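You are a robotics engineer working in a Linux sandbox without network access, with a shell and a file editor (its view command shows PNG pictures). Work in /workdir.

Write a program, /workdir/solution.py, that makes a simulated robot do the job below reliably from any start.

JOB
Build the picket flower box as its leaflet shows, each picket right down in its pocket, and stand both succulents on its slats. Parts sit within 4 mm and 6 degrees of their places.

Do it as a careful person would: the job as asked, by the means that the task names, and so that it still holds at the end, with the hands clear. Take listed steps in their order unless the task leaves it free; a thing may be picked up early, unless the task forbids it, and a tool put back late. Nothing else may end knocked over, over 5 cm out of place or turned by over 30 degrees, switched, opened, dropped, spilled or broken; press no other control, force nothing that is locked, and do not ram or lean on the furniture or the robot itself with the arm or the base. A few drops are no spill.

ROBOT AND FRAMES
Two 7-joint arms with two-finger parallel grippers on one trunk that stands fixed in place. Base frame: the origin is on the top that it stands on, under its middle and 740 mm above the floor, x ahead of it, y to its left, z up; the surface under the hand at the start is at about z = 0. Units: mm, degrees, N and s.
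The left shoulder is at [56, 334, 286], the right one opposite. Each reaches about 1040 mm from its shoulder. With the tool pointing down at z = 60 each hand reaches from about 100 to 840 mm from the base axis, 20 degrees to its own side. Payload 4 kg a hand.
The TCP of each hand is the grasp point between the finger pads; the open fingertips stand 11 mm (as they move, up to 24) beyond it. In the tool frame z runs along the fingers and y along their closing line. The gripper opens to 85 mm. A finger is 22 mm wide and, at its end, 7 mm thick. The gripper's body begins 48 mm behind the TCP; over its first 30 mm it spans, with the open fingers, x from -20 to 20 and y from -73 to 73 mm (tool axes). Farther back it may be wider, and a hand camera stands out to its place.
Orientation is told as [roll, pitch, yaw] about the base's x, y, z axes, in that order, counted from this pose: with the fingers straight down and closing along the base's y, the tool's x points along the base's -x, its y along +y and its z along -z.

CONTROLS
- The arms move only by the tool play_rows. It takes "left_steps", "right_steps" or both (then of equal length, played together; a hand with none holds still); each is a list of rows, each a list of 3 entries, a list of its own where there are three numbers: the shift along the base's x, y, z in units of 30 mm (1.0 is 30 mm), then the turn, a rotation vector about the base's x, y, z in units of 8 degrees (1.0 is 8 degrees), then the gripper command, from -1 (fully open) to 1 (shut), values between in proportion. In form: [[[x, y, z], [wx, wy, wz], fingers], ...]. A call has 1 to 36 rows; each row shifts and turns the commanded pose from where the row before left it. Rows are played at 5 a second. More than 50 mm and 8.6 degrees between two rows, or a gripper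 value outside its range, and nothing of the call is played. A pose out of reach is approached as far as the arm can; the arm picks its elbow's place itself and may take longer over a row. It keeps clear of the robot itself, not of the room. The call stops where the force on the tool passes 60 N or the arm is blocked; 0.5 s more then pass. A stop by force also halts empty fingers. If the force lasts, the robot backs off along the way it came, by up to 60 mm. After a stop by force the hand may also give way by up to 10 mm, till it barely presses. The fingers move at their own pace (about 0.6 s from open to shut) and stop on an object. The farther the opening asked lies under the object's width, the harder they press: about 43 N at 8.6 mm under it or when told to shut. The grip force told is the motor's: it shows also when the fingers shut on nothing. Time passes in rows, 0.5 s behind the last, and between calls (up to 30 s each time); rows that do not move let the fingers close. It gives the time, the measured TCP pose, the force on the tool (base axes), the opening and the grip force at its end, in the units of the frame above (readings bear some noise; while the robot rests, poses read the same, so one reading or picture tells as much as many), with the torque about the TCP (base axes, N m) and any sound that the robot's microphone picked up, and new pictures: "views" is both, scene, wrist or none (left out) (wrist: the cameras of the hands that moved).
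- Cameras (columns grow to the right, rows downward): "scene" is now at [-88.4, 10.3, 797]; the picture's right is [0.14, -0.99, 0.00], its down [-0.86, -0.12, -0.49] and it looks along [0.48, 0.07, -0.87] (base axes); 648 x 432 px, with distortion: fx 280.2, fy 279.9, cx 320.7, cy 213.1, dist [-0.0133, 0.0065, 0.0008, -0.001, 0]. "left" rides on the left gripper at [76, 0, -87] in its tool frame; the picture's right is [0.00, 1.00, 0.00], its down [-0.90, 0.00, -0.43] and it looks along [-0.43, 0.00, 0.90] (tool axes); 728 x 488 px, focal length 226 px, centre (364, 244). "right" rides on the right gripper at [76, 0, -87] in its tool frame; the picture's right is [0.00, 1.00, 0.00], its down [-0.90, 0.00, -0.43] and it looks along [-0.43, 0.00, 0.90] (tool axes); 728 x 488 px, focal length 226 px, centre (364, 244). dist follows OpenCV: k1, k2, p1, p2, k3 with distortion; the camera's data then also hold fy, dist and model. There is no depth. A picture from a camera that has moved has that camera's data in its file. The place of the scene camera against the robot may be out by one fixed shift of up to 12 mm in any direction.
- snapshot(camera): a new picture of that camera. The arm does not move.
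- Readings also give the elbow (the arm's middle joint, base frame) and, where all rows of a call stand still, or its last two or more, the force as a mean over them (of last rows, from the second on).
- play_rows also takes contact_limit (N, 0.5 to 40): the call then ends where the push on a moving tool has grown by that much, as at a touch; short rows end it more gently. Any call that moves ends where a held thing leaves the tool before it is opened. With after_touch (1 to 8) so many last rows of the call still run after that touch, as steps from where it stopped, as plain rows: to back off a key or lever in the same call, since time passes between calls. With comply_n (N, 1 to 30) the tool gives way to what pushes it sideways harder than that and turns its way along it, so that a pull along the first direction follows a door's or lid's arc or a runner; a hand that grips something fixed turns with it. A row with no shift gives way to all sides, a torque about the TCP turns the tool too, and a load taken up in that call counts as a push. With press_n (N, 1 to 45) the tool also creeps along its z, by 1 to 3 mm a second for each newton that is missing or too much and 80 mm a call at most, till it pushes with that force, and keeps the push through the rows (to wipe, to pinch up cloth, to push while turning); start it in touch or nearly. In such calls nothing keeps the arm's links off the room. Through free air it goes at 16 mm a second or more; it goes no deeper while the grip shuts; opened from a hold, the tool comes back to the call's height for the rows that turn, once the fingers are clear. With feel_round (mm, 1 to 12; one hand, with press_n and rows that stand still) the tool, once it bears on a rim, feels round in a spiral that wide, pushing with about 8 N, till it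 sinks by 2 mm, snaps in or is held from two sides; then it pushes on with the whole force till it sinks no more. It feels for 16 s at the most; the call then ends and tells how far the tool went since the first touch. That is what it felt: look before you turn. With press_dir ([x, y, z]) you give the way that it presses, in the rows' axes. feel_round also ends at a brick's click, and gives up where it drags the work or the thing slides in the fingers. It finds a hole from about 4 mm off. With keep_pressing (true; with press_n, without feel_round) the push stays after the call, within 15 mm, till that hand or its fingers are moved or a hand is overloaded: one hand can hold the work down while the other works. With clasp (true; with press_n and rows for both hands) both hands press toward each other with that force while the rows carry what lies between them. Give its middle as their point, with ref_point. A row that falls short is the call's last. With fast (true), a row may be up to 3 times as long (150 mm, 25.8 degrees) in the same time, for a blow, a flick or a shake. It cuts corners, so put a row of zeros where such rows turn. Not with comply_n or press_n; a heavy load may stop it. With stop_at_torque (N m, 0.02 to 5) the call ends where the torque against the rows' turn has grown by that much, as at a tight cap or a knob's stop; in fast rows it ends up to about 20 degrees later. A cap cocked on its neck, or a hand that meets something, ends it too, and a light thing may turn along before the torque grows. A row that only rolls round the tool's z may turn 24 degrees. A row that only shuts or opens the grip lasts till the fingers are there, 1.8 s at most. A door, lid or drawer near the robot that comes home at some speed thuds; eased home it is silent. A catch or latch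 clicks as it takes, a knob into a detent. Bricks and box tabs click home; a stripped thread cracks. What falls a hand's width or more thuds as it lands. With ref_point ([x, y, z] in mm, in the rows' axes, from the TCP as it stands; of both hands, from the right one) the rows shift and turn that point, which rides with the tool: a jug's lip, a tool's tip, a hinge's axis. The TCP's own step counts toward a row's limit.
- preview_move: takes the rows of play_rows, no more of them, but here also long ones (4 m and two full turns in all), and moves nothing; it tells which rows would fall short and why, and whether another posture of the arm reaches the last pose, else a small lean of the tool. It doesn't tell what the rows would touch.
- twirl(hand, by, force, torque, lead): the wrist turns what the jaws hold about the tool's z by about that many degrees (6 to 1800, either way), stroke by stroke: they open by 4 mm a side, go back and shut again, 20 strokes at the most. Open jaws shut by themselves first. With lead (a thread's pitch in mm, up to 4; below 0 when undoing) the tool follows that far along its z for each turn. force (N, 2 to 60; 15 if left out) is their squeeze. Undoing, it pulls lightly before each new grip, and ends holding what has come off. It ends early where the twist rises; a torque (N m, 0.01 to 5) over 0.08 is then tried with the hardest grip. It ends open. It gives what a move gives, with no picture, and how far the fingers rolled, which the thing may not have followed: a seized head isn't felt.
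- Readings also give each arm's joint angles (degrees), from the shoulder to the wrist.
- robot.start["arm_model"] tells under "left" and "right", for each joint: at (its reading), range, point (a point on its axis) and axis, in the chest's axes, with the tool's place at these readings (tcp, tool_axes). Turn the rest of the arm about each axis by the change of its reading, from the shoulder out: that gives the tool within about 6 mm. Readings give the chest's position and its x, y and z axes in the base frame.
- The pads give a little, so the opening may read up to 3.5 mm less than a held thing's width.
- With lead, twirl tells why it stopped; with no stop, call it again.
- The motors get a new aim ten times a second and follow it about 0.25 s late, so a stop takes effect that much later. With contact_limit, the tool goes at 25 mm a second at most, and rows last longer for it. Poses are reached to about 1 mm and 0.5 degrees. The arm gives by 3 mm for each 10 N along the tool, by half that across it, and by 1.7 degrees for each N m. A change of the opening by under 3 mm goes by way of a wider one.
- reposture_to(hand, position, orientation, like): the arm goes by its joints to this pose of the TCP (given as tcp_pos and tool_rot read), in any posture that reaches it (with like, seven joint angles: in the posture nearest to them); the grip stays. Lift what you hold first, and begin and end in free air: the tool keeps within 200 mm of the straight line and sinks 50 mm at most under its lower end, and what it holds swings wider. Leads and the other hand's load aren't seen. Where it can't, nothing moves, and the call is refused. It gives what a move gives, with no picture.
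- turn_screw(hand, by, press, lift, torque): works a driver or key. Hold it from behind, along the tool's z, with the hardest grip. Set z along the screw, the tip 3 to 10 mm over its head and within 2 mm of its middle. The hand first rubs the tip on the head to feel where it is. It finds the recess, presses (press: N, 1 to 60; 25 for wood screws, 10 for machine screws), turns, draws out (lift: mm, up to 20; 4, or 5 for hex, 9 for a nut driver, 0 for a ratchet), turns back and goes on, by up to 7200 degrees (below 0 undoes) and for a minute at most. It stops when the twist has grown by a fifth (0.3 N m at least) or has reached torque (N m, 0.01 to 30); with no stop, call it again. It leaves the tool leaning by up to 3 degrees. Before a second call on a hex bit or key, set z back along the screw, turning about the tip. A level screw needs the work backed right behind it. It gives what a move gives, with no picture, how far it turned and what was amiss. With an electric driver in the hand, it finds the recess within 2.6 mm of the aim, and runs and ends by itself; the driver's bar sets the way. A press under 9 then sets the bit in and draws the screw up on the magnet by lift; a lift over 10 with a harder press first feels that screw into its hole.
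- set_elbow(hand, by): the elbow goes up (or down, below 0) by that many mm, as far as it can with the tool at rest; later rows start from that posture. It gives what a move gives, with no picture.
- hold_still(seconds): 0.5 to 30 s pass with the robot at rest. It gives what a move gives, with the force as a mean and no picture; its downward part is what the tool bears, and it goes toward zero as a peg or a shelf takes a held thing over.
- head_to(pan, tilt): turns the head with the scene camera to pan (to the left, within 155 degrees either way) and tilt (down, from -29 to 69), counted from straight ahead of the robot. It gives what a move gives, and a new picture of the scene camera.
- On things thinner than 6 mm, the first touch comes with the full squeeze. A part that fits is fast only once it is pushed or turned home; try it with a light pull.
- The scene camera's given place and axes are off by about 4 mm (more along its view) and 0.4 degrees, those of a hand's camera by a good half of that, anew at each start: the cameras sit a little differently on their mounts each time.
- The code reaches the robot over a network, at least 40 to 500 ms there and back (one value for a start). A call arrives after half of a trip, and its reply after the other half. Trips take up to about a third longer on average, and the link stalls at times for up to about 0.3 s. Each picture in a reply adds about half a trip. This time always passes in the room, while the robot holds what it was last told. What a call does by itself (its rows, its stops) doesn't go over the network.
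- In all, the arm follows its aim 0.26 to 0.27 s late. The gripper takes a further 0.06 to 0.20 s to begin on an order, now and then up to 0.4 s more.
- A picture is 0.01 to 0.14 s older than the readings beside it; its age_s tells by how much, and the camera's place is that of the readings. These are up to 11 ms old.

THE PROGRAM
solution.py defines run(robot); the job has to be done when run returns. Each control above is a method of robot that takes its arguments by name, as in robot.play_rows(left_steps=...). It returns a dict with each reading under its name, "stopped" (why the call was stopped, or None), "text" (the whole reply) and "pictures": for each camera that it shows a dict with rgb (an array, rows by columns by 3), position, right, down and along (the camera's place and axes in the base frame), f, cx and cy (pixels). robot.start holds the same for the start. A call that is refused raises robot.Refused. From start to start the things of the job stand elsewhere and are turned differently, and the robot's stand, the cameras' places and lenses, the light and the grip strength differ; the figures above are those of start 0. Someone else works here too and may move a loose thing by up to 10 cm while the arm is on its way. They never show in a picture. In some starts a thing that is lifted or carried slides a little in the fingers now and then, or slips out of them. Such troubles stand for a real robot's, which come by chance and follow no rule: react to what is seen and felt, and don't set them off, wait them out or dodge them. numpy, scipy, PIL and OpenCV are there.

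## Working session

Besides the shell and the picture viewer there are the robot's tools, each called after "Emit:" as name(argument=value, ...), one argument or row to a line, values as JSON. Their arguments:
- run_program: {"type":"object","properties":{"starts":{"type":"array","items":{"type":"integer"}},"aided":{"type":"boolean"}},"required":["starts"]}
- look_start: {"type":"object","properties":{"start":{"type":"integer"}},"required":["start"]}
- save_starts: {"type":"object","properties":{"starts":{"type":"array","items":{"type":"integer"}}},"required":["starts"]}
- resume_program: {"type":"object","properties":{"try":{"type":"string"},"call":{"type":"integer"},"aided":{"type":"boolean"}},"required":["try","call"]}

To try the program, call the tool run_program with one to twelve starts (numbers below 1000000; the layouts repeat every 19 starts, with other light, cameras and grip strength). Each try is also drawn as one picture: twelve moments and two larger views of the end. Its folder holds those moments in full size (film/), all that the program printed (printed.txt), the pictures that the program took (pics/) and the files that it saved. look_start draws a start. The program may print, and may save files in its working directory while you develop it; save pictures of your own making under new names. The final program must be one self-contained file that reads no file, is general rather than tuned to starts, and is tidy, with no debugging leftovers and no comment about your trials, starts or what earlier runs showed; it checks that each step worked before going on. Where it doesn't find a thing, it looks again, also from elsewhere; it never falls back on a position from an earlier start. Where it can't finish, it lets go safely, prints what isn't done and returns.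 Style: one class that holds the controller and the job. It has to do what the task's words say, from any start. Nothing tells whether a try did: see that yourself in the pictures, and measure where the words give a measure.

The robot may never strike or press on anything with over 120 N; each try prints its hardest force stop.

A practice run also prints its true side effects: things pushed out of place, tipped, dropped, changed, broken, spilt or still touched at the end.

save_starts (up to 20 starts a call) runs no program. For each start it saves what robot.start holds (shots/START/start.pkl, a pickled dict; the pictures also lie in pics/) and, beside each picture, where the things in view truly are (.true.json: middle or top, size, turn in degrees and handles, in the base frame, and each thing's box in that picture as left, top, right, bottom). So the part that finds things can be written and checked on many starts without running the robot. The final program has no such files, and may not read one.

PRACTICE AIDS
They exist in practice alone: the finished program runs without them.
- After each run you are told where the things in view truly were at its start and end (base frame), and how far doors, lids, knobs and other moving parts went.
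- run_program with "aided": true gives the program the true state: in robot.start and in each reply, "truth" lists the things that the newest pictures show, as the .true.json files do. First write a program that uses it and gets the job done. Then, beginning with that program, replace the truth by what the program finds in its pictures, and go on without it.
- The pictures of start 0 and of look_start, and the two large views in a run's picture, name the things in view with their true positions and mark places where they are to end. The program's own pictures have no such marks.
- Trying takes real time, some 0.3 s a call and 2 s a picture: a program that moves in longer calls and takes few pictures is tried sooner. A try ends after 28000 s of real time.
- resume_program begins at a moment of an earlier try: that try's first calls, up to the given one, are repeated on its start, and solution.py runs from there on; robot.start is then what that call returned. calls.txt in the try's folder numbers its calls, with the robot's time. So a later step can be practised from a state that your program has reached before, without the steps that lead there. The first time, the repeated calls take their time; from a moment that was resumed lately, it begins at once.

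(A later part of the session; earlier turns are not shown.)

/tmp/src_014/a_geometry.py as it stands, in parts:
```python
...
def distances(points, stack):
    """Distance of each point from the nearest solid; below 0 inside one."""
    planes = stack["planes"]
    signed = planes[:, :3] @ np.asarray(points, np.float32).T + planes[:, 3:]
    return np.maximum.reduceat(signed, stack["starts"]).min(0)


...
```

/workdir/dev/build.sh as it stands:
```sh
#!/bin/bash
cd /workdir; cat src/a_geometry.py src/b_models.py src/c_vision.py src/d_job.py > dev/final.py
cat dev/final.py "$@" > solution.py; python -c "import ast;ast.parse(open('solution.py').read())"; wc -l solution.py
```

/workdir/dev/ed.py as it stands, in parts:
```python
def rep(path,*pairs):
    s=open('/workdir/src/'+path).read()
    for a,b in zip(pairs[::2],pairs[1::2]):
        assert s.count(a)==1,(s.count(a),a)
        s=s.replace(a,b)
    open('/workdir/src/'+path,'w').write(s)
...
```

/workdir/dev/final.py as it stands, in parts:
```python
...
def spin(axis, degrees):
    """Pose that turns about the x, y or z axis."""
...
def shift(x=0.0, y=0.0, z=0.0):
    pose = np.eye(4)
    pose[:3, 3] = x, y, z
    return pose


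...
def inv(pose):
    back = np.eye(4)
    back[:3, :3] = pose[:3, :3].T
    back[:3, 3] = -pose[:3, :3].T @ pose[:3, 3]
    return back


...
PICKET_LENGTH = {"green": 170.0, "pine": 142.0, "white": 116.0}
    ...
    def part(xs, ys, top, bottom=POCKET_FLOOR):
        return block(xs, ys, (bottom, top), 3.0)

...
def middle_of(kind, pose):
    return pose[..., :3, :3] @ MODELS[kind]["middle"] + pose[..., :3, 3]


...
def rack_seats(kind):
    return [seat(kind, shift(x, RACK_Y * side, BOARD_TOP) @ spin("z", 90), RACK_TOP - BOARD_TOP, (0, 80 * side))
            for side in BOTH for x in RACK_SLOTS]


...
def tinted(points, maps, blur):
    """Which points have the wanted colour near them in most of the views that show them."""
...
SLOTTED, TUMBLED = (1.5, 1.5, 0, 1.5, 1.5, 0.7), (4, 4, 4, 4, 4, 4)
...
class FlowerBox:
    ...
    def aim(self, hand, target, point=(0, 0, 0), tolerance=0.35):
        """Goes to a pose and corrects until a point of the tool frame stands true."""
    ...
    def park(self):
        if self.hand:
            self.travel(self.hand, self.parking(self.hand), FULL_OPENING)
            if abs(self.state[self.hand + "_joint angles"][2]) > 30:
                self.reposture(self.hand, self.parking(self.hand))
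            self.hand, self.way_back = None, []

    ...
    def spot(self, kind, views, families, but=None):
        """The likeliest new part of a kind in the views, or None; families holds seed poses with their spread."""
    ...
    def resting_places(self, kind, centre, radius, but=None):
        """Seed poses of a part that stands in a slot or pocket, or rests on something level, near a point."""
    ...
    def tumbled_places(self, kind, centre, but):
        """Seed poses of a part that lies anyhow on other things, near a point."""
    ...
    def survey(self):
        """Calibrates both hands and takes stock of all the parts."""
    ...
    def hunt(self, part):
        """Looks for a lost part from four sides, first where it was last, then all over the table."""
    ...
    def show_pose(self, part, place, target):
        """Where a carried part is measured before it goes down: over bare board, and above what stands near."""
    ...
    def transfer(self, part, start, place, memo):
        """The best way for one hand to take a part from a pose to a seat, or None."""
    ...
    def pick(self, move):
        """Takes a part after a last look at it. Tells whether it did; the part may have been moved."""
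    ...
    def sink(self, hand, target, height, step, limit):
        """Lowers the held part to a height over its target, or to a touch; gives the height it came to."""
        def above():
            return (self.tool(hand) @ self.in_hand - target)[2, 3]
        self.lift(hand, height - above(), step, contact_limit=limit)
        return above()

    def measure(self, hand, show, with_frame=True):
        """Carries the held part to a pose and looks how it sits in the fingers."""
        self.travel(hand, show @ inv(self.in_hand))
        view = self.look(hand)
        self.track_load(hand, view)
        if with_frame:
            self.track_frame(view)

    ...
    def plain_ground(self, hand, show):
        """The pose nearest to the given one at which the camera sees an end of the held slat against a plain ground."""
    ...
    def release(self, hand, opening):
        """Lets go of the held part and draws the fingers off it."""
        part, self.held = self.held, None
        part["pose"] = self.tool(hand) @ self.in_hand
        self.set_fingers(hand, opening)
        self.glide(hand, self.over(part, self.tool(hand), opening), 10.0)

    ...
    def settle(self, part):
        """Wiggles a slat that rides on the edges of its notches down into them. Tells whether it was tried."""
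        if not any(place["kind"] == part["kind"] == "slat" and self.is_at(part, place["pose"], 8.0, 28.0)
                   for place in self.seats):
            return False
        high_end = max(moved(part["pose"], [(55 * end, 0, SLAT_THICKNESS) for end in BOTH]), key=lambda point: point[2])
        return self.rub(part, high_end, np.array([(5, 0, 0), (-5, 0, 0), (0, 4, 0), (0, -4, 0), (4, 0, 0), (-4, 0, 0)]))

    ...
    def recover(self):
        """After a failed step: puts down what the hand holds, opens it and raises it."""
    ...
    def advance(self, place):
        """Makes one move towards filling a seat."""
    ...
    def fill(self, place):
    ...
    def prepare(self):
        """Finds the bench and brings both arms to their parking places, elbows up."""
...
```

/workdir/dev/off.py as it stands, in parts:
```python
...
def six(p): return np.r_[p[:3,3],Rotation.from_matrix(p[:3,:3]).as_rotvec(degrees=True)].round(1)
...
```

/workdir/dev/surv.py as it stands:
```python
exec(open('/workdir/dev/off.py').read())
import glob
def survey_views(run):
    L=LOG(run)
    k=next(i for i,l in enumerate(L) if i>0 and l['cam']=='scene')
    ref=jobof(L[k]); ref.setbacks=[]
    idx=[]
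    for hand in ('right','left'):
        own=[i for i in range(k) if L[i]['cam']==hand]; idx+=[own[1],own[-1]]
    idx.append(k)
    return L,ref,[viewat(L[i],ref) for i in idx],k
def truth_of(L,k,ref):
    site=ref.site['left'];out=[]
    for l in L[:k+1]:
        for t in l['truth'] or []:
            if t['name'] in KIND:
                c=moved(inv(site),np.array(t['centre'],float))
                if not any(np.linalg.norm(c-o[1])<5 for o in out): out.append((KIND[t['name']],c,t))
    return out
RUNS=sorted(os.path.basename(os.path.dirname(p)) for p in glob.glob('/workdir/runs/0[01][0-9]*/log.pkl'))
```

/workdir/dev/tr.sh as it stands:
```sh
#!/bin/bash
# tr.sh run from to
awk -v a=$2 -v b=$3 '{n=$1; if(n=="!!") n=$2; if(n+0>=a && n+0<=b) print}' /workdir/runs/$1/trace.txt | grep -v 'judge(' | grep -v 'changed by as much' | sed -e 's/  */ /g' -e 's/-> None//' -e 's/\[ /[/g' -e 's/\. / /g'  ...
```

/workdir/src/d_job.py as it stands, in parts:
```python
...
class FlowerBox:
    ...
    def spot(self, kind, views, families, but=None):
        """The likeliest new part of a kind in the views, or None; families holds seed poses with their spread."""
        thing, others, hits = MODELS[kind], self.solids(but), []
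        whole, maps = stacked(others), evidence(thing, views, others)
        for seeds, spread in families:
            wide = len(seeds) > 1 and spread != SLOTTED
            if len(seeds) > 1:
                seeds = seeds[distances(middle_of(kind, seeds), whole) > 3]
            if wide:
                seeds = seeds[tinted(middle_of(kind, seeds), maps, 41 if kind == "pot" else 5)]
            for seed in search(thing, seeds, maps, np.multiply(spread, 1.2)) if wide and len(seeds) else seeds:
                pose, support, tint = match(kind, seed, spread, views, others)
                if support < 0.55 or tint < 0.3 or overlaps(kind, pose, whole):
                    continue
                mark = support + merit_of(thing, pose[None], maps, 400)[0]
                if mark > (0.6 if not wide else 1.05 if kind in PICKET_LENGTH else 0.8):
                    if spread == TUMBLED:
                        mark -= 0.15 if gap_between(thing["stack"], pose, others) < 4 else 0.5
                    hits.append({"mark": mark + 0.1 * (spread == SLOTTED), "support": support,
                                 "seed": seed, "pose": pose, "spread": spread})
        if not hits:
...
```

Emit:
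run_program(
  starts=[35,33,21],
  aided=true,
)

```text
start 35: the program ran to its end; ended at 365 s after 150 calls; force stops 0; side effects: none; picture: runs/016_start35/film.png
truly, at the start (base frame, mm): pot slat middle [330.0, 395.0, 19.0], turned 0.0 degrees; potted succulent middle [150.0, -277.0, 26.0], turned 93.0 degrees; pot slat middle [330.0, 335.0, 19.0], turned 0.0 degrees; potted succulent middle [377.0, -367.0, 26.0], turned -4.0 degrees; tall green picket middle [476.0, 255.0, 97.0], turned -90.0 degrees; tall green picket middle [476.0, -155.0, 97.0], turned -90.0 degrees; bare pine picket middle [418.0, 255.0, 83.0], turned -90.0 degrees; bare pine picket middle [418.0, -155.0, 83.0], turned -90.0 degrees; bare pine picket middle [302.0, 255.0, 83.0], turned -90.0 degrees; bare pine picket middle [360.0, -155.0, 83.0], turned -90.0 degrees; short white picket middle [244.0, 255.0, 70.0], turned -90.0 degrees; short white picket middle [360.0, 255.0, 70.0], turned -90.0 degrees; short white picket middle [244.0, -155.0, 70.0], turned -90.0 degrees; short white picket middle [302.0, -155.0, 70.0], turned -90.0 degrees; flower box leaflet middle [647.0, 18.0, 133.0], turned -90.0 degrees; flower box frame middle [315.0, 50.0, 43.0], turned -90.0 degrees
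truly, at the end (base frame, mm): pot slat middle [338.0, 50.0, 73.0], turned -90.0 degrees; potted succulent middle [150.0, -277.0, 26.0], turned 93.0 degrees; pot slat middle [292.0, 50.0, 73.0], turned 90.0 degrees; potted succulent middle [377.0, -367.0, 26.0], turned -4.0 degrees; tall green picket middle [476.0, 255.0, 97.0], turned -90.0 degrees; tall green picket middle [476.0, -155.0, 97.0], turned -90.0 degrees; bare pine picket middle [418.0, 255.0, 83.0], turned -90.0 degrees; bare pine picket middle [418.0, -155.0, 83.0], turned -90.0 degrees; bare pine picket middle [302.0, 255.0, 83.0], turned -90.0 degrees; bare pine picket middle [360.0, -155.0, 83.0], turned -90.0 degrees; short white picket middle [244.0, 255.0, 70.0], turned -90.0 degrees; short white picket middle [360.0, 255.0, 70.0], turned -90.0 degrees; short white picket middle [244.0, -155.0, 70.0], turned -90.0 degrees; short white picket middle [302.0, -155.0, 70.0], turned -90.0 degrees
 52 hunt(<slat [ 25.2 0.7 74.4 0.7 0.1 -90.2] L LOST>) -> None <slat [ 26.7 0.6 71.5 13.1 -14.6 -89.5] T> cpu12
 85 detour(<slat [ 15. 284.8 12. 0. 0. -0.1] L>, seat(slat [-23. 0. 66.])) -> move(left <slat [ 15. 284.8 12. 0. 0. -0.1] L> cost 
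calls 150 clock 364.7 probes 6

start 33: the program did not end by itself; ended at 92 s after 40 calls; force stops 0; side effects: none; picture: runs/016_start33/film.png
truly, at the start (base frame, mm): pot slat middle [330.0, 295.0, 19.0], turned 0.0 degrees; potted succulent middle [162.0, -227.0, 27.0], turned -136.0 degrees; pot slat middle [330.0, 235.0, 19.0], turned 0.0 degrees; potted succulent middle [390.0, -365.0, 48.0], turned -10.0 degrees; tall green picket middle [476.0, 155.0, 97.0], turned -90.0 degrees; tall green picket middle [476.0, -255.0, 97.0], turned -90.0 degrees; bare pine picket middle [418.0, 155.0, 83.0], turned -90.0 degrees; bare pine picket middle [418.0, -255.0, 83.0], turned -90.0 degrees; bare pine picket middle [302.0, 155.0, 83.0], turned -90.0 degrees; bare pine picket middle [360.0, -255.0, 83.0], turned -90.0 degrees; short white picket middle [244.0, 155.0, 70.0], turned -90.0 degrees; short white picket middle [360.0, 155.0, 70.0], turned -90.0 degrees; short white picket middle [244.0, -255.0, 70.0], turned -90.0 degrees; short white picket middle [302.0, -255.0, 70.0], turned -90.0 degrees; flower box leaflet middle [651.0, -17.0, 133.0], turned -88.0 degrees; flower box frame middle [315.0, -50.0, 43.0], turned -90.0 degrees
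truly, at the end (base frame, mm): pot slat middle [330.0, 295.0, 19.0], turned 0.0 degrees; potted succulent middle [162.0, -227.0, 27.0], turned -136.0 degrees; pot slat middle [330.0, 235.0, 19.0], turned 0.0 degrees; potted succulent middle [390.0, -365.0, 48.0], turned -10.0 degrees; tall green picket middle [476.0, 155.0, 97.0], turned -90.0 degrees; tall green picket middle [476.0, -255.0, 97.0], turned -90.0 degrees; bare pine picket middle [418.0, 155.0, 83.0], turned -90.0 degrees; bare pine picket middle [418.0, -255.0, 83.0], turned -90.0 degrees; bare pine picket middle [302.0, 155.0, 83.0], turned -90.0 degrees; bare pine picket middle [360.0, -255.0, 83.0], turned -90.0 degrees; short white picket middle [244.0, 155.0, 70.0], turned -90.0 degrees; short white picket middle [360.0, 155.0, 70.0], turned -90.0 degrees; short white picket middle [244.0, -255.0, 70.0], turned -90.0 degrees; short white picket middle [302.0, -255.0, 70.0], turned -90.0 degrees

start 21: the program ran to its end; ended at 410 s after 145 calls; force stops 0; side effects: none; picture: runs/016_start21/film.png
truly, at the start (base frame, mm): pot slat middle [330.0, 245.0, 19.0], turned 0.0 degrees; potted succulent middle [258.0, -467.0, 48.0], turned 148.0 degrees; pot slat middle [314.0, 166.0, 19.0], turned -178.0 degrees; potted succulent middle [451.0, -401.0, 48.0], turned 167.0 degrees; tall green picket middle [476.0, 105.0, 97.0], turned -90.0 degrees; tall green picket middle [476.0, -305.0, 97.0], turned -90.0 degrees; bare pine picket middle [418.0, 105.0, 83.0], turned -90.0 degrees; bare pine picket middle [418.0, -305.0, 83.0], turned -90.0 degrees; bare pine picket middle [302.0, 105.0, 83.0], turned -90.0 degrees; bare pine picket middle [360.0, -305.0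, 83.0], turned -90.0 degrees; short white picket middle [244.0, 105.0, 70.0], turned -90.0 degrees; short white picket middle [360.0, 105.0, 70.0], turned -90.0 degrees; short white picket middle [244.0, -305.0, 70.0], turned -90.0 degrees; short white picket middle [302.0, -305.0, 70.0], turned -90.0 degrees; flower box leaflet middle [641.0, -135.0, 133.0], turned -92.0 degrees; flower box frame middle [315.0, -100.0, 43.0], turned -90.0 degrees
truly, at the end (base frame, mm): pot slat middle [339.0, -99.0, 73.0], turned 90.0 degrees; potted succulent middle [258.0, -467.0, 48.0], turned 148.0 degrees; pot slat middle [292.0, -100.0, 73.0], turned -90.0 degrees; potted succulent middle [451.0, -401.0, 48.0], turned 167.0 degrees; tall green picket middle [476.0, 105.0, 97.0], turned -90.0 degrees; tall green picket middle [476.0, -305.0, 97.0], turned -90.0 degrees; bare pine picket middle [418.0, 105.0, 83.0], turned -90.0 degrees; bare pine picket middle [418.0, -305.0, 83.0], turned -90.0 degrees; bare pine picket middle [302.0, 105.0, 83.0], turned -90.0 degrees; bare pine picket middle [360.0, -305.0, 83.0], turned -90.0 degrees; short white picket middle [244.0, 105.0, 70.0], turned -90.0 degrees; short white picket middle [360.0, 105.0, 70.0], turned -90.0 degrees; short white picket middle [244.0, -305.0, 70.0], turned -90.0 degrees; short white picket middle [302.0, -305.0, 70.0], turned -90.0 degrees
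 51 hunt(<slat [21.2 -0.9 74.7 -0.2 0.5 90.1] L LOST>) -> None <slat [ 21.4 1.3 74.8 0.7 -1.4 -89.8] T> cpu12
 89 detour(<slat [ -0.6 265.3 12. 0. 0. 2.3] L>, seat(slat [-23. 0. 66.])) -> None cpu3
 89 settle(<slat [ -0.6 265.3 12. 0. 0. 2.3] L>) -> False 
 89 drag(<slat [ -0.6 265.3 12. 0. 0. 2.3] L>) -> None <slat [ -0.6 265.3 12. 0. 0. 2.3] L LOST>
 97 hunt(<slat [ -0.6 265.3 12. 0. 0. 2.3] L LOST>) -> None <slat [ 0.7 289.8 12. 0. 0. 5.6] L> cpu12
 139 is_seated(<slat [-23. -0. 66. 0. 0. 90.] S seated>, [view25]) -> False 
calls 145 clock 409.2 probes 3
```

```bash
cd /workdir; ls -la runs/016_start33 | head -20; cat runs/016_start33/printed.txt | tail; tail -5 runs/016_start33/calls.txt; sed -n 36,42p runs/016_start35/calls.txt; free -m; ps aux --sort=-rss | head -5 | cut -c1-200; df -h /workdir /tmp | cat; du -sh runs
```

```text
total 1792
drwxr-xr-x  4 agent agent    4096 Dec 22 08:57 .
drwxr-xr-x 57 agent agent    4096 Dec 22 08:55 ..
-rw-r--r--  1 agent agent     783 Jan  1  1970 calls.txt
drwxr-xr-x  2 agent agent    4096 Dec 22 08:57 film
-rw-r--r--  1 agent agent 1709628 Jan  1  1970 film.png
drwxr-xr-x  2 agent agent    4096 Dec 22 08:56 pics
-rw-r--r--  1 agent agent       0 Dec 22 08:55 printed.txt
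-rw-r--r--  1 agent agent   99973 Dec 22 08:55 solution.py
36 84.1 s snapshot
37 85.3 s play_rows
38 89.3 s play_rows
39 92.2 s reposture_to
40 92.4 s snapshot
36 87.0 s play_rows
37 89.4 s reposture_to
38 89.5 s snapshot
39 121.2 s play_rows
40 125.4 s play_rows
41 125.7 s snapshot
42 130.1 s play_rows
               total        used        free      shared  buff/cache   available
Mem:            3984         340        3605          13         262        3644
Swap:              0           0           0
USER       PID %CPU %MEM    VSZ   RSS TTY      STAT START   TIME COMMAND
root         1  0.3  0.3  66468 14044 ?        S<Ll 00:16   1:47 /process_api --firecracker-init --addr 0.0.0.0:2024 --max-ws-buffer-size 32768 --block-local-connections --log-vsock-port 5002 --contro
agent     7458  0.0  0.1   7112  4236 ?        R    09:05   0:00 ps aux --sort=-rss
agent     7460  0.0  0.0   7696  3440 ?        S    09:05   0:00 cut -c1-200
Filesystem      Size  Used Avail Use% Mounted on
/dev/vda        252G  5.8G   76G   8% /
/dev/vda        252G  5.8G   76G   8% /
3.4G	runs
```

```bash
cd /workdir && dev/tr.sh 016_start35 50 150 190 | grep -v 'travel\|spot(\|track_frame\|reposture\|plain_g' | head -50; echo; dev/tr.sh 016_start21 50 150 190 | grep -v 'travel\|spot(\|track_frame\|reposture\|plain_g' | head -50
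```

```text
50 release(left, 37.00)  
52 fill(seat(slat [23 0 66]))  cpu13
 52 hunt(<slat [25.2 0.7 74.4 0.7 0.1 -90.2] L LOST>)  <slat [26.7 0.6 71.5 13.1 -14.6 -89.5] T> cpu12
 64 pick(move(left <slat [26.7 0.6 71.5 13.1 -14.6 -89.5] T> cost 159 grip [2.2 0 28.3 -179 0 18.8] open 46/37 to [23 0 66 0 0 -90])) -> True gap 27.7
 67 confirm(<slat [26.7 0.6 71.5 13.1 -14.6 -89.5] T>, [view16]) -> True <slat [26.9 0.8 70.3 14.1 -13.6 -89.6] T>
 72 put(left, seat(slat [23 0 66]), [23 0 66 0 0 -90]) -> True 
 75 track_load(left, view17)  [2.7 -0.3 30.1 179.1 0.1 -17.9]
 75 lay_in(left, seat(slat [23 0 66]), [23 0 66 0 0 -90], 0) -> True [2.3 -0.3 27.1 179 0.1 -19.1]
 76 sink( -13, 1.50, 10) -> -3.01 off [0.8 0.4] F [0.4, 0.5, 0.9] T [0.03, 0.01, -0.02]
 79 sink( -5, 1.20, 6) -> 0.38 off [-0.4 -0.1] F [0.7, -0.5, 0.2] T [0.01, 0.0, 0.02]
 80 release(left, 37.00)  
 82 inspect([<slat [23 0 66 0 0 -90] S seated>], left)  
 85 is_seated(<slat [23 0 66 0 0 -90] S seated>, [view18]) -> True 
85 fill(seat(slat [-23 0 66]))  cpu16
 85 detour(<slat [15 284.8 12 0 0 -0.1] L>, seat(slat [-23 0 66])) -> move(left <slat [15 284.8 12 0 0 -0.1] L> cost 154 grip [-60 0 26.4 -180 0 0 ] open 46/46 to [118 480 0 0 0 -45]) cpu10
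 85 pick(move(left <slat [15 284.8 12 0 0 -0.1] L> cost 154 grip [-60 0 26.4 -180 0 0 ] open 46/46 to [118 480 0 0 0 -45])) -> True gap 27.7
 88 confirm(<slat [15 284.8 12 0 0 -0.1] L>, [view19]) -> True <slat [13.3 285.1 12 0 0 0.1] L>
 93 put(left, seat(slat [118 480 0]), [118 480 0 0 0 -45]) -> True 
 96 track_load(left, view20)  [-60.2 -0.3 26.1 180 -0.2 0.2]
 98 sink( -12, 1.20, 4) -> 0.48 off [-0.3 0.4] F [-0.5, 0.1, 0.8] T [-0.02, -0.05, -0.01]
 99 release(left, 46.00)  
 102 confirm(<slat [118 480 0 0 0 -45] L>, [view21]) -> True <slat [119.2 480.1 0 0 0 -45.1] L>
 102 pick(move(left <slat [119.2 480.1 0 0 0 -45.1] L> cost 128 grip [0 0 26.4 -180 0 0 ] open 46/37 to [-23 0 66 0 0 90])) -> True gap 28.0
 105 confirm(<slat [119.2 480.1 0 0 0 -45.1] L>, [view22]) -> True <slat [119.2 479.6 0 0 0 -44.9] L>
 109 put(left, seat(slat [-23 0 66]), [-23 0 66 0 0 90]) -> True 
 112 track_load(left, view23)  [0.1 0.2 26.1 -180 -0.2 1.3]
 112 lay_in(left, seat(slat [-23 0 66]), [-23 0 66 0 0 90], 0) -> False [0.1 0.2 26.2 -180 -0.2 0.9]
 113 sink( -13, 1.50, 10) -> 0.07 off [0.7 0.7] F [-0.2, -0.1, 0.0] T [-0.01, 0.01, 0.07]
 117 sink( -5, 1.20, 6) -> 7.90 off [1.1 0.2] F [0.6, 0.2, 1.1] T [0.09, -0.01, 0.0]
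 121 track_load(left, view24)  [0.4 0.3 25.8 -180 -0.3 2.5]
 121 lay_in(left, seat(slat [-23 0 66]), [-23 0 66 0 0 90], 1) -> False [0.4 0.3 26 -180 -0.3 2.4]
 122 sink( -13, 1.50, 10) -> 0.18 off [0.5 0 ] F [-0.5, -0.3, 0.6] T [0.06, 0.04, 0.02]
 125 sink( -5, 1.20, 6) -> 4.21 off [0.4 -1.5] F [0.4, 0.0, -0.1] T [0.08, 0.03, -0.01]
 129 sink( -5, 1.20, 6) -> 4.01 off [0.8 1.5] F [0.3, 0.6, 0.5] T [-0.02, -0.01, 0.01]
 133 track_load(left, view25)  [0.3 0.3 25.9 -180 -0.3 1.7]
 133 lay_in(left, seat(slat [-23 0 66]), [-23 0 66 0 0 90], 2) -> True [0.3 0.3 25.8 -180 -0.3 2 ]
 134 sink( -13, 1.50, 10) -> -0.12 off [0.5 0.2] F [0.3, 0.4, 1.9] T [0.13, 0.05, 0.0]
 141 sink( -5, 1.20, 6) -> -0.10 off [-0.3 -0.2] F [0.8, -0.6, 1.3] T [0.32, 0.04, 0.04]
 142 release(left, 37.00)  
 144 inspect([<slat [-23 0 66 0 0 90] S seated>], left)  
 147 is_seated(<slat [-23 0 66 0 0 90] S seated>, [view26]) -> True 

51 fill(seat(slat [23 0 66]))  cpu13
 51 hunt(<slat [21.2 -0.9 74.7 -0.2 0.5 90.1] L LOST>)  <slat [21.4 1.3 74.8 0.7 -1.4 -89.8] T> cpu12
 65 pick(move(right <slat [21.4 1.3 74.8 0.7 -1.4 -89.8] T> cost 107 grip [0 0 26.4 0 -180 0 ] open 46/37 to [23 0 66 0 0 -90])) -> True gap 28.3
 68 confirm(<slat [21.4 1.3 74.8 0.7 -1.4 -89.8] T>, [view16]) -> True <slat [21.7 1.1 74.1 -0.1 -0.2 -89.9] T>
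 72 put(right, seat(slat [23 0 66]), [23 0 66 0 0 -90]) -> True 
 75 track_load(right, view17)  [0.2 0.2 25.5 0.1 -179.9 0 ]
 75 lay_in(right, seat(slat [23 0 66]), [23 0 66 0 0 -90], 0) -> True [0.3 0.2 25.5 0.1 -179.8 0 ]
 76 sink( -13, 1.50, 10) -> -0.05 off [0.1 0 ] F [-0.4, -0.9, 1.1] T [0.01, -0.01, 0.02]
 83 sink( -5, 1.20, 6) -> 0.40 off [0.5 0.9] F [1.3, 0.5, 0.2] T [0.05, 0.07, 0.0]
 84 release(right, 37.00)  
 86 inspect([<slat [23 0 66 0 0 -90] S seated>], right)  
 89 is_seated(<slat [23 0 66 0 0 -90] S seated>, [view18]) -> True 
89 fill(seat(slat [-23 0 66]))  cpu19
 89 detour(<slat [-0.6 265.3 12 0 0 2.3] L>, seat(slat [-23 0 66]))  cpu3
 89 settle(<slat [-0.6 265.3 12 0 0 2.3] L>) -> False 
 89 drag(<slat [-0.6 265.3 12 0 0 2.3] L>)  <slat [-0.6 265.3 12 0 0 2.3] L LOST>
 89 rub(<slat [-0.6 265.3 12 0 0 2.3] L>, [-0.6 265.3 19 ], [[0 25 0]]) -> True 
 97 hunt(<slat [-0.6 265.3 12 0 0 2.3] L LOST>)  <slat [0.7 289.8 12 0 0 5.6] L> cpu12
 109 pick(move(right <slat [0.7 289.8 12 0 0 5.6] L> cost 141 grip [10 0 26.4 0 -180 0 ] open 46/37 to [-23 0 66 0 0 90])) -> True gap 27.8
 115 confirm(<slat [0.7 289.8 12 0 0 5.6] L>, [view23]) -> True <slat [0.3 290.7 12 0 0 5.5] L>
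 121 put(right, seat(slat [-23 0 66]), [-23 0 66 0 0 90]) -> True 
 125 track_load(right, view24)  [9.7 0.2 25.8 0.2 -179.2 0 ]
 125 lay_in(right, seat(slat [-23 0 66]), [-23 0 66 0 0 90], 0) -> True [9.5 0.2 26.8 0.2 -179.9 0 ]
 126 sink( -13, 1.50, 10) -> 1.00 off [-0.1 0 ] F [-0.3, 0.9, 0.2] T [-0.02, -0.02, 0.03]
 133 sink( -5, 1.20, 6) -> -0.10 off [-0.2 0.9] F [-0.9, -0.5, 0.4] T [0.02, -0.01, 0.01]
 134 release(right, 37.00)  
 136 inspect([<slat [-23 0 66 0 0 90] S seated>], right)  
 139 is_seated(<slat [-23 0 66 0 0 90] S seated>, [view25]) -> False 
 142 is_seated(<slat [-23 0 66 0 0 90] S seated>, [view26]) -> True 
```

```bash
cd /workdir && (dmesg 2>/dev/null | grep -i -E "oom|killed" | tail -3); cat > /tmp/m1.py <<'E'
exec(open('/workdir/dev/surv.py').read())
import resource,tracemalloc
L,ref,views,k=survey_views('014_start33');del L
j=ref;j.parts=[]
tracemalloc.start()
for kind in ('white','slat','pot'):
    tracemalloc.reset_peak();t=time.time()
    families = [(np.array([slot["pose"] for slot in rack_seats(kind)]), SLOTTED)] if kind in PICKET_LENGTH else j.resting_places(kind, (0, 0), 700)
    a=tracemalloc.get_traced_memory()[1]
    f=j.spot(kind,views,families);print(kind,[len(s) for s,_ in families],six(f['pose']),'MB',a>>20,tracemalloc.get_traced_memory()[1]>>20,round(time.time()-t))
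del families
for kind in ('white','pot'):
    tracemalloc.reset_peak();t=time.time();c=np.array([0.,0])
    f=j.spot(kind,views[:4],j.resting_places(kind,c,240)+j.tumbled_places(kind,c,None));print('hunt',kind,'MB',tracemalloc.get_traced_memory()[1]>>20,round(time.time()-t))
print('rss',resource.getrusage(0).ru_maxrss>>10)
E
OMP_NUM_THREADS=1 python /tmp/m1.py
```

```text
white [10] [ -71.8 -204.7   12.     0.3   -0.6   89.8] MB 0 173 2
slat [231435, 231435, 2] [ 15.9 344.3  12.    0.    0.    0. ] MB 168 816 10
pot [15429, 462870] [-123.7 -195.8   19.6  -97.4   27.8  118.1] MB 254 1442 19
hunt white MB 728 29
hunt pot MB 702 21
rss 1626
```

```bash
cd /workdir && cat > /tmp/e3.py <<'E'
exec(open('/workdir/dev/ed.py').read())
rep('a_geometry.py','''    planes = stack["planes"]
    signed =''','''    if len(points) > 4000:
        return np.concatenate([distances(batch, stack) for batch in np.array_split(points, len(points) // 4000 + 1)])
    planes = stack["planes"]
    signed =''')
rep('d_job.py','''            if len(seeds) > 1:
                seeds = seeds[distances(middle_of(kind, seeds), whole) > 3]
            if wide:
                seeds = seeds[tinted(middle_of(kind, seeds), maps, 41 if kind == "pot" else 5)]
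''','''            if wide:
                seeds = seeds[tinted(middle_of(kind, seeds), maps, 41 if kind == "pot" else 5)]
            if wide or len(seeds) > 1:
                seeds = seeds[distances(middle_of(kind, seeds), whole) > 3]
''')
E
python /tmp/e3.py; OMP_NUM_THREADS=1 python /tmp/m1.py
```

```text
white [10] [ -71.8 -204.7   12.     0.3   -0.6   89.8] MB 0 173 2
slat [231435, 231435, 2] [ 15.9 344.3  12.    0.    0.    0. ] MB 168 229 10
pot [15429, 462870] [-123.7 -195.8   19.6  -97.4   27.8  118.1] MB 254 290 19
hunt white MB 231 26
hunt pot MB 257 18
rss 479
```

```bash
cd /workdir && cat > dev/ride.py <<'E'

def SCRIPT(job):
    job.prepare(); job.survey()
    for place,(x,y,yaw) in zip(job.seats[:2],((0,2.2,0),(0,-1.0,1.2))):
        for _ in range(3):
            loose=[p for p in job.parts if p['kind']=='slat' and not p['seat']]
            moves=[job.transfer(p,p['pose'],place,{}) for p in loose]
            if any(moves): break
            job.advance(place)
        if any(moves):
            move=min(filter(None,moves),key=lambda m:m['cost'])
            try:
                if job.pick(move):
                    hand=move['hand'];part=job.held
                    job.measure(hand,job.plain_ground(hand,job.show_pose(part,place,move['target'])))
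                    target=move['target']@shift(x,y)@spin('z',yaw)
                    job.aim(hand,shift(z=14)@target@inv(job.in_hand),job.in_hand[:3,3])
                    job.sink(hand,target,-5,1.2,4)
                    job.release(hand,37.0); part['lost']=True
                    job.hunt(part); job.settle(part); part['lost']=True
            except RuntimeError as e: job.recover()
        job.fill(place)
    job.park()
E
dev/build.sh dev/tail.py dev/ride.py
```

```text
1848 solution.py
```

Emit:
run_program(
  starts=[35,33,26],
  aided=true,
)

```text
start 35: the program ran to its end; ended at 475 s after 183 calls; force stops 0; side effects: none; picture: runs/017_start35/film.png
truly, at the start (base frame, mm): pot slat middle [330.0, 395.0, 19.0], turned 0.0 degrees; potted succulent middle [150.0, -277.0, 26.0], turned 93.0 degrees; pot slat middle [330.0, 335.0, 19.0], turned 0.0 degrees; potted succulent middle [377.0, -367.0, 26.0], turned -4.0 degrees; tall green picket middle [476.0, 255.0, 97.0], turned -90.0 degrees; tall green picket middle [476.0, -155.0, 97.0], turned -90.0 degrees; bare pine picket middle [418.0, 255.0, 83.0], turned -90.0 degrees; bare pine picket middle [418.0, -155.0, 83.0], turned -90.0 degrees; bare pine picket middle [302.0, 255.0, 83.0], turned -90.0 degrees; bare pine picket middle [360.0, -155.0, 83.0], turned -90.0 degrees; short white picket middle [244.0, 255.0, 70.0], turned -90.0 degrees; short white picket middle [360.0, 255.0, 70.0], turned -90.0 degrees; short white picket middle [244.0, -155.0, 70.0], turned -90.0 degrees; short white picket middle [302.0, -155.0, 70.0], turned -90.0 degrees; flower box leaflet middle [647.0, 18.0, 133.0], turned -90.0 degrees; flower box frame middle [315.0, 50.0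, 43.0], turned -90.0 degrees
truly, at the end (base frame, mm): pot slat middle [338.0, 50.0, 73.0], turned -90.0 degrees; potted succulent middle [150.0, -277.0, 26.0], turned 93.0 degrees; pot slat middle [292.0, 51.0, 73.0], turned 90.0 degrees; potted succulent middle [377.0, -367.0, 26.0], turned -4.0 degrees; tall green picket middle [476.0, 255.0, 97.0], turned -90.0 degrees; tall green picket middle [476.0, -155.0, 97.0], turned -90.0 degrees; bare pine picket middle [418.0, 255.0, 83.0], turned -90.0 degrees; bare pine picket middle [418.0, -155.0, 83.0], turned -90.0 degrees; bare pine picket middle [302.0, 255.0, 83.0], turned -90.0 degrees; bare pine picket middle [360.0, -155.0, 83.0], turned -90.0 degrees; short white picket middle [244.0, 255.0, 70.0], turned -90.0 degrees; short white picket middle [360.0, 255.0, 70.0], turned -90.0 degrees; short white picket middle [244.0, -155.0, 70.0], turned -90.0 degrees; short white picket middle [302.0, -155.0, 70.0], turned -90.0 degrees
53 hunt(<slat [ 25.6 0.4 74.8 0.5 0.3 -90. ] L LOST>) -> None <slat [ 26.7 -0.2 70.8 -13.2 -12.8 88.9] T> cpu10
65 settle(<slat [ 26.7 -0.2 70.8 -13.2 -12.8 88.9] T>) -> True 
 72 hunt(<slat [ 26.7 -0.2 70.8 -13.2 -12.8 88.9] T LOST>) -> None <slat [22.6 -0.2 66. -0.9 -0.5 90. ] S> cpu9
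86 detour(<slat [ 14.7 284.7 12. 0. 0. 0.2] L>, seat(slat [-23. 0. 66.])) -> move(left <slat [ 14.7 284.7 12. 0. 0. 0.2] L> cost 1
117 hunt(<slat [-24.5 0. 72.3 0.2 0.3 -88.8] L LOST>) -> None <slat [-23.6 -0.3 70.9 -1.5 -5.4 91.1] T> cpu11
129 settle(<slat [-23.6 -0.3 70.9 -1.5 -5.4 91.1] T>) -> True 
 134 hunt(<slat [-23.6 -0.3 70.9 -1.5 -5.4 91.1] T LOST>) -> None <slat [-25.4 -0.8 70.8 6.6 -2. -87.9] T> cpu11
calls 183 clock 474.5 probes 5

start 33: the program ran to its end; ended at 460 s after 193 calls; force stops 0; side effects: none; picture: runs/017_start33/film.png
truly, at the start (base frame, mm): pot slat middle [330.0, 295.0, 19.0], turned 0.0 degrees; potted succulent middle [162.0, -227.0, 27.0], turned -136.0 degrees; pot slat middle [330.0, 235.0, 19.0], turned 0.0 degrees; potted succulent middle [390.0, -365.0, 48.0], turned -10.0 degrees; tall green picket middle [476.0, 155.0, 97.0], turned -90.0 degrees; tall green picket middle [476.0, -255.0, 97.0], turned -90.0 degrees; bare pine picket middle [418.0, 155.0, 83.0], turned -90.0 degrees; bare pine picket middle [418.0, -255.0, 83.0], turned -90.0 degrees; bare pine picket middle [302.0, 155.0, 83.0], turned -90.0 degrees; bare pine picket middle [360.0, -255.0, 83.0], turned -90.0 degrees; short white picket middle [244.0, 155.0, 70.0], turned -90.0 degrees; short white picket middle [360.0, 155.0, 70.0], turned -90.0 degrees; short white picket middle [244.0, -255.0, 70.0], turned -90.0 degrees; short white picket middle [302.0, -255.0, 70.0], turned -90.0 degrees; flower box leaflet middle [651.0, -17.0, 133.0], turned -88.0 degrees; flower box frame middle [315.0, -50.0, 43.0], turned -90.0 degrees
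truly, at the end (base frame, mm): pot slat middle [292.0, -49.0, 73.0], turned -90.0 degrees; potted succulent middle [162.0, -227.0, 26.0], turned -139.0 degrees; pot slat middle [339.0, -50.0, 73.0], turned -90.0 degrees; potted succulent middle [390.0, -365.0, 48.0], turned -10.0 degrees; tall green picket middle [476.0, 155.0, 97.0], turned -90.0 degrees; tall green picket middle [476.0, -255.0, 97.0], turned -90.0 degrees; bare pine picket middle [418.0, 155.0, 83.0], turned -90.0 degrees; bare pine picket middle [418.0, -255.0, 83.0], turned -90.0 degrees; bare pine picket middle [302.0, 155.0, 83.0], turned -90.0 degrees; bare pine picket middle [360.0, -255.0, 83.0], turned -90.0 degrees; short white picket middle [244.0, 155.0, 70.0], turned -90.0 degrees; short white picket middle [360.0, 155.0, 70.0], turned -90.0 degrees; short white picket middle [244.0, -255.0, 70.0], turned -90.0 degrees; short white picket middle [302.0, -255.0, 70.0], turned -90.0 degrees
59 hunt(<slat [20.7 -0.5 75.2 0.3 -0.5 90. ] L LOST>) -> None <slat [18.5 -0.5 70.7 16.6 16.1 88.8] T> cpu10
71 settle(<slat [18.5 -0.5 70.7 16.6 16.1 88.8] T>) -> True 
 79 hunt(<slat [18.5 -0.5 70.7 16.6 16.1 88.8] T LOST>) -> None <slat [15.4 -1.1 71.3 14.2 13.4 89.4] T> cpu11
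127 STOP stopped in row 9 (left hand): the held thing left the tool; the commanded pose is now the 
127 travel RAISED the part slipped out of the fingers
 129 hunt(<slat [ 16. 344.5 159.3 -0.1 -0.4 -0.3] L LOST>) -> None <slat [ 18.7 349.3 12. 0. 0. 2.8] L> cpu9
calls 193 clock 459.6 probes 5

start 26: the program ran to its end; ended at 1660 s after 407 calls; force stops 0; side effects: none; picture: runs/017_start26/film.png
truly, at the start (base frame, mm): pot slat middle [330.0, 295.0, 19.0], turned 0.0 degrees; potted succulent middle [241.0, -341.0, 48.0], turned -129.0 degrees; pot slat middle [330.0, 235.0, 19.0], turned 0.0 degrees; potted succulent middle [431.0, -468.0, 26.0], turned -162.0 degrees; tall green picket middle [476.0, 155.0, 97.0], turned -90.0 degrees; tall green picket middle [476.0, -255.0, 97.0], turned -90.0 degrees; bare pine picket middle [418.0, 155.0, 83.0], turned -90.0 degrees; bare pine picket middle [418.0, -255.0, 83.0], turned -90.0 degrees; bare pine picket middle [302.0, 155.0, 83.0], turned -90.0 degrees; bare pine picket middle [360.0, -255.0, 83.0], turned -90.0 degrees; short white picket middle [244.0, 155.0, 70.0], turned -90.0 degrees; short white picket middle [360.0, 155.0, 70.0], turned -90.0 degrees; short white picket middle [244.0, -255.0, 70.0], turned -90.0 degrees; short white picket middle [302.0, -255.0, 70.0], turned -90.0 degrees; flower box frame middle [315.0, -50.0, 43.0], turned -90.0 degrees; picket board middle [360.0, -50.0, 19.0], turned -90.0 degrees
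truly, at the end (base frame, mm): pot slat middle [647.0, 440.0, 7.0], turned -3.0 degrees; potted succulent middle [241.0, -341.0, 48.0], turned -129.0 degrees; pot slat middle [337.0, -51.0, 73.0], turned 90.0 degrees; potted succulent middle [431.0, -468.0, 26.0], turned -162.0 degrees; tall green picket middle [476.0, 155.0, 97.0], turned -90.0 degrees; tall green picket middle [476.0, -255.0, 97.0], turned -90.0 degrees; bare pine picket middle [418.0, 155.0, 83.0], turned -90.0 degrees; bare pine picket middle [418.0, -255.0, 83.0], turned -90.0 degrees; bare pine picket middle [302.0, 155.0, 83.0], turned -90.0 degrees; bare pine picket middle [360.0, -255.0, 83.0], turned -90.0 degrees; short white picket middle [244.0, 155.0, 70.0], turned -90.0 degrees; short white picket middle [360.0, 155.0, 70.0], turned -90.0 degrees; short white picket middle [244.0, -255.0, 70.0], turned -90.0 degrees; short white picket middle [302.0, -255.0, 70.0], turned -90.0 degrees
57 hunt(<slat [19.9 0.1 74.1 -0.1 -0.4 90.1] L LOST>) -> None <slat [18.4 -0.1 70.9 15.5 14.9 89.1] T> cpu10
69 settle(<slat [18.4 -0.1 70.9 15.5 14.9 89.1] T>) -> True 
 77 hunt(<slat [18.4 -0.1 70.9 15.5 14.9 89.1] T LOST>) -> None <slat [22.2 -0.5 66. -0.2 -0.3 90. ] S> cpu11
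91 detour(<slat [ 14.3 344.9 12. 0. 0. 0.2] L>, seat(slat [-23. 0. 66.])) -> None cpu96
91 settle(<slat [ 14.3 344.9 12. 0. 0. 0.2] L>) -> False 
91 drag(<slat [ 14.3 344.9 12. 0. 0. 0.2] L>) -> None <slat [ 14.3 344.9 12. 0. 0. 0.2] L LOST>
98 hunt(<slat [ 14.3 344.9 12. 0. 0. 0.2] L LOST>) -> None <slat [ 35.2 345.6 12. 0. 0. 0.1] L> cpu9
110 detour(<slat [ 35.2 345.6 12. 0. 0. 0.1] L>, seat(slat [-23. 0. 66.])) -> None cpu93
110 settle(<slat [ 35.2 345.6 12. 0. 0. 0.1] L>) -> False 
110 drag(<slat [ 35.2 345.6 12. 0. 0. 0.1] L>) -> None <slat [ 35.2 345.6 12. 0. 0. 0.1] L LOST>
115 hunt(<slat [ 35.2 345.6 12. 0. 0. 0.1] L LOST>) -> None <slat [ 57.5 345.3 12. 0. 0. 0. ] L> cpu11
128 detour(<slat [ 57.5 345.3 12. 0. 0. 0. ] L>, seat(slat [-23. 0. 66.])) -> None cpu84
128 settle(<slat [ 57.5 345.3 12. 0. 0. 0. ] L>) -> False 
128 drag(<slat [ 57.5 345.3 12. 0. 0. 0. ] L>) -> None <slat [ 57.5 345.3 12. 0. 0. 0. ] L LOST>
calls 407 clock 1659.3 probes 1
```

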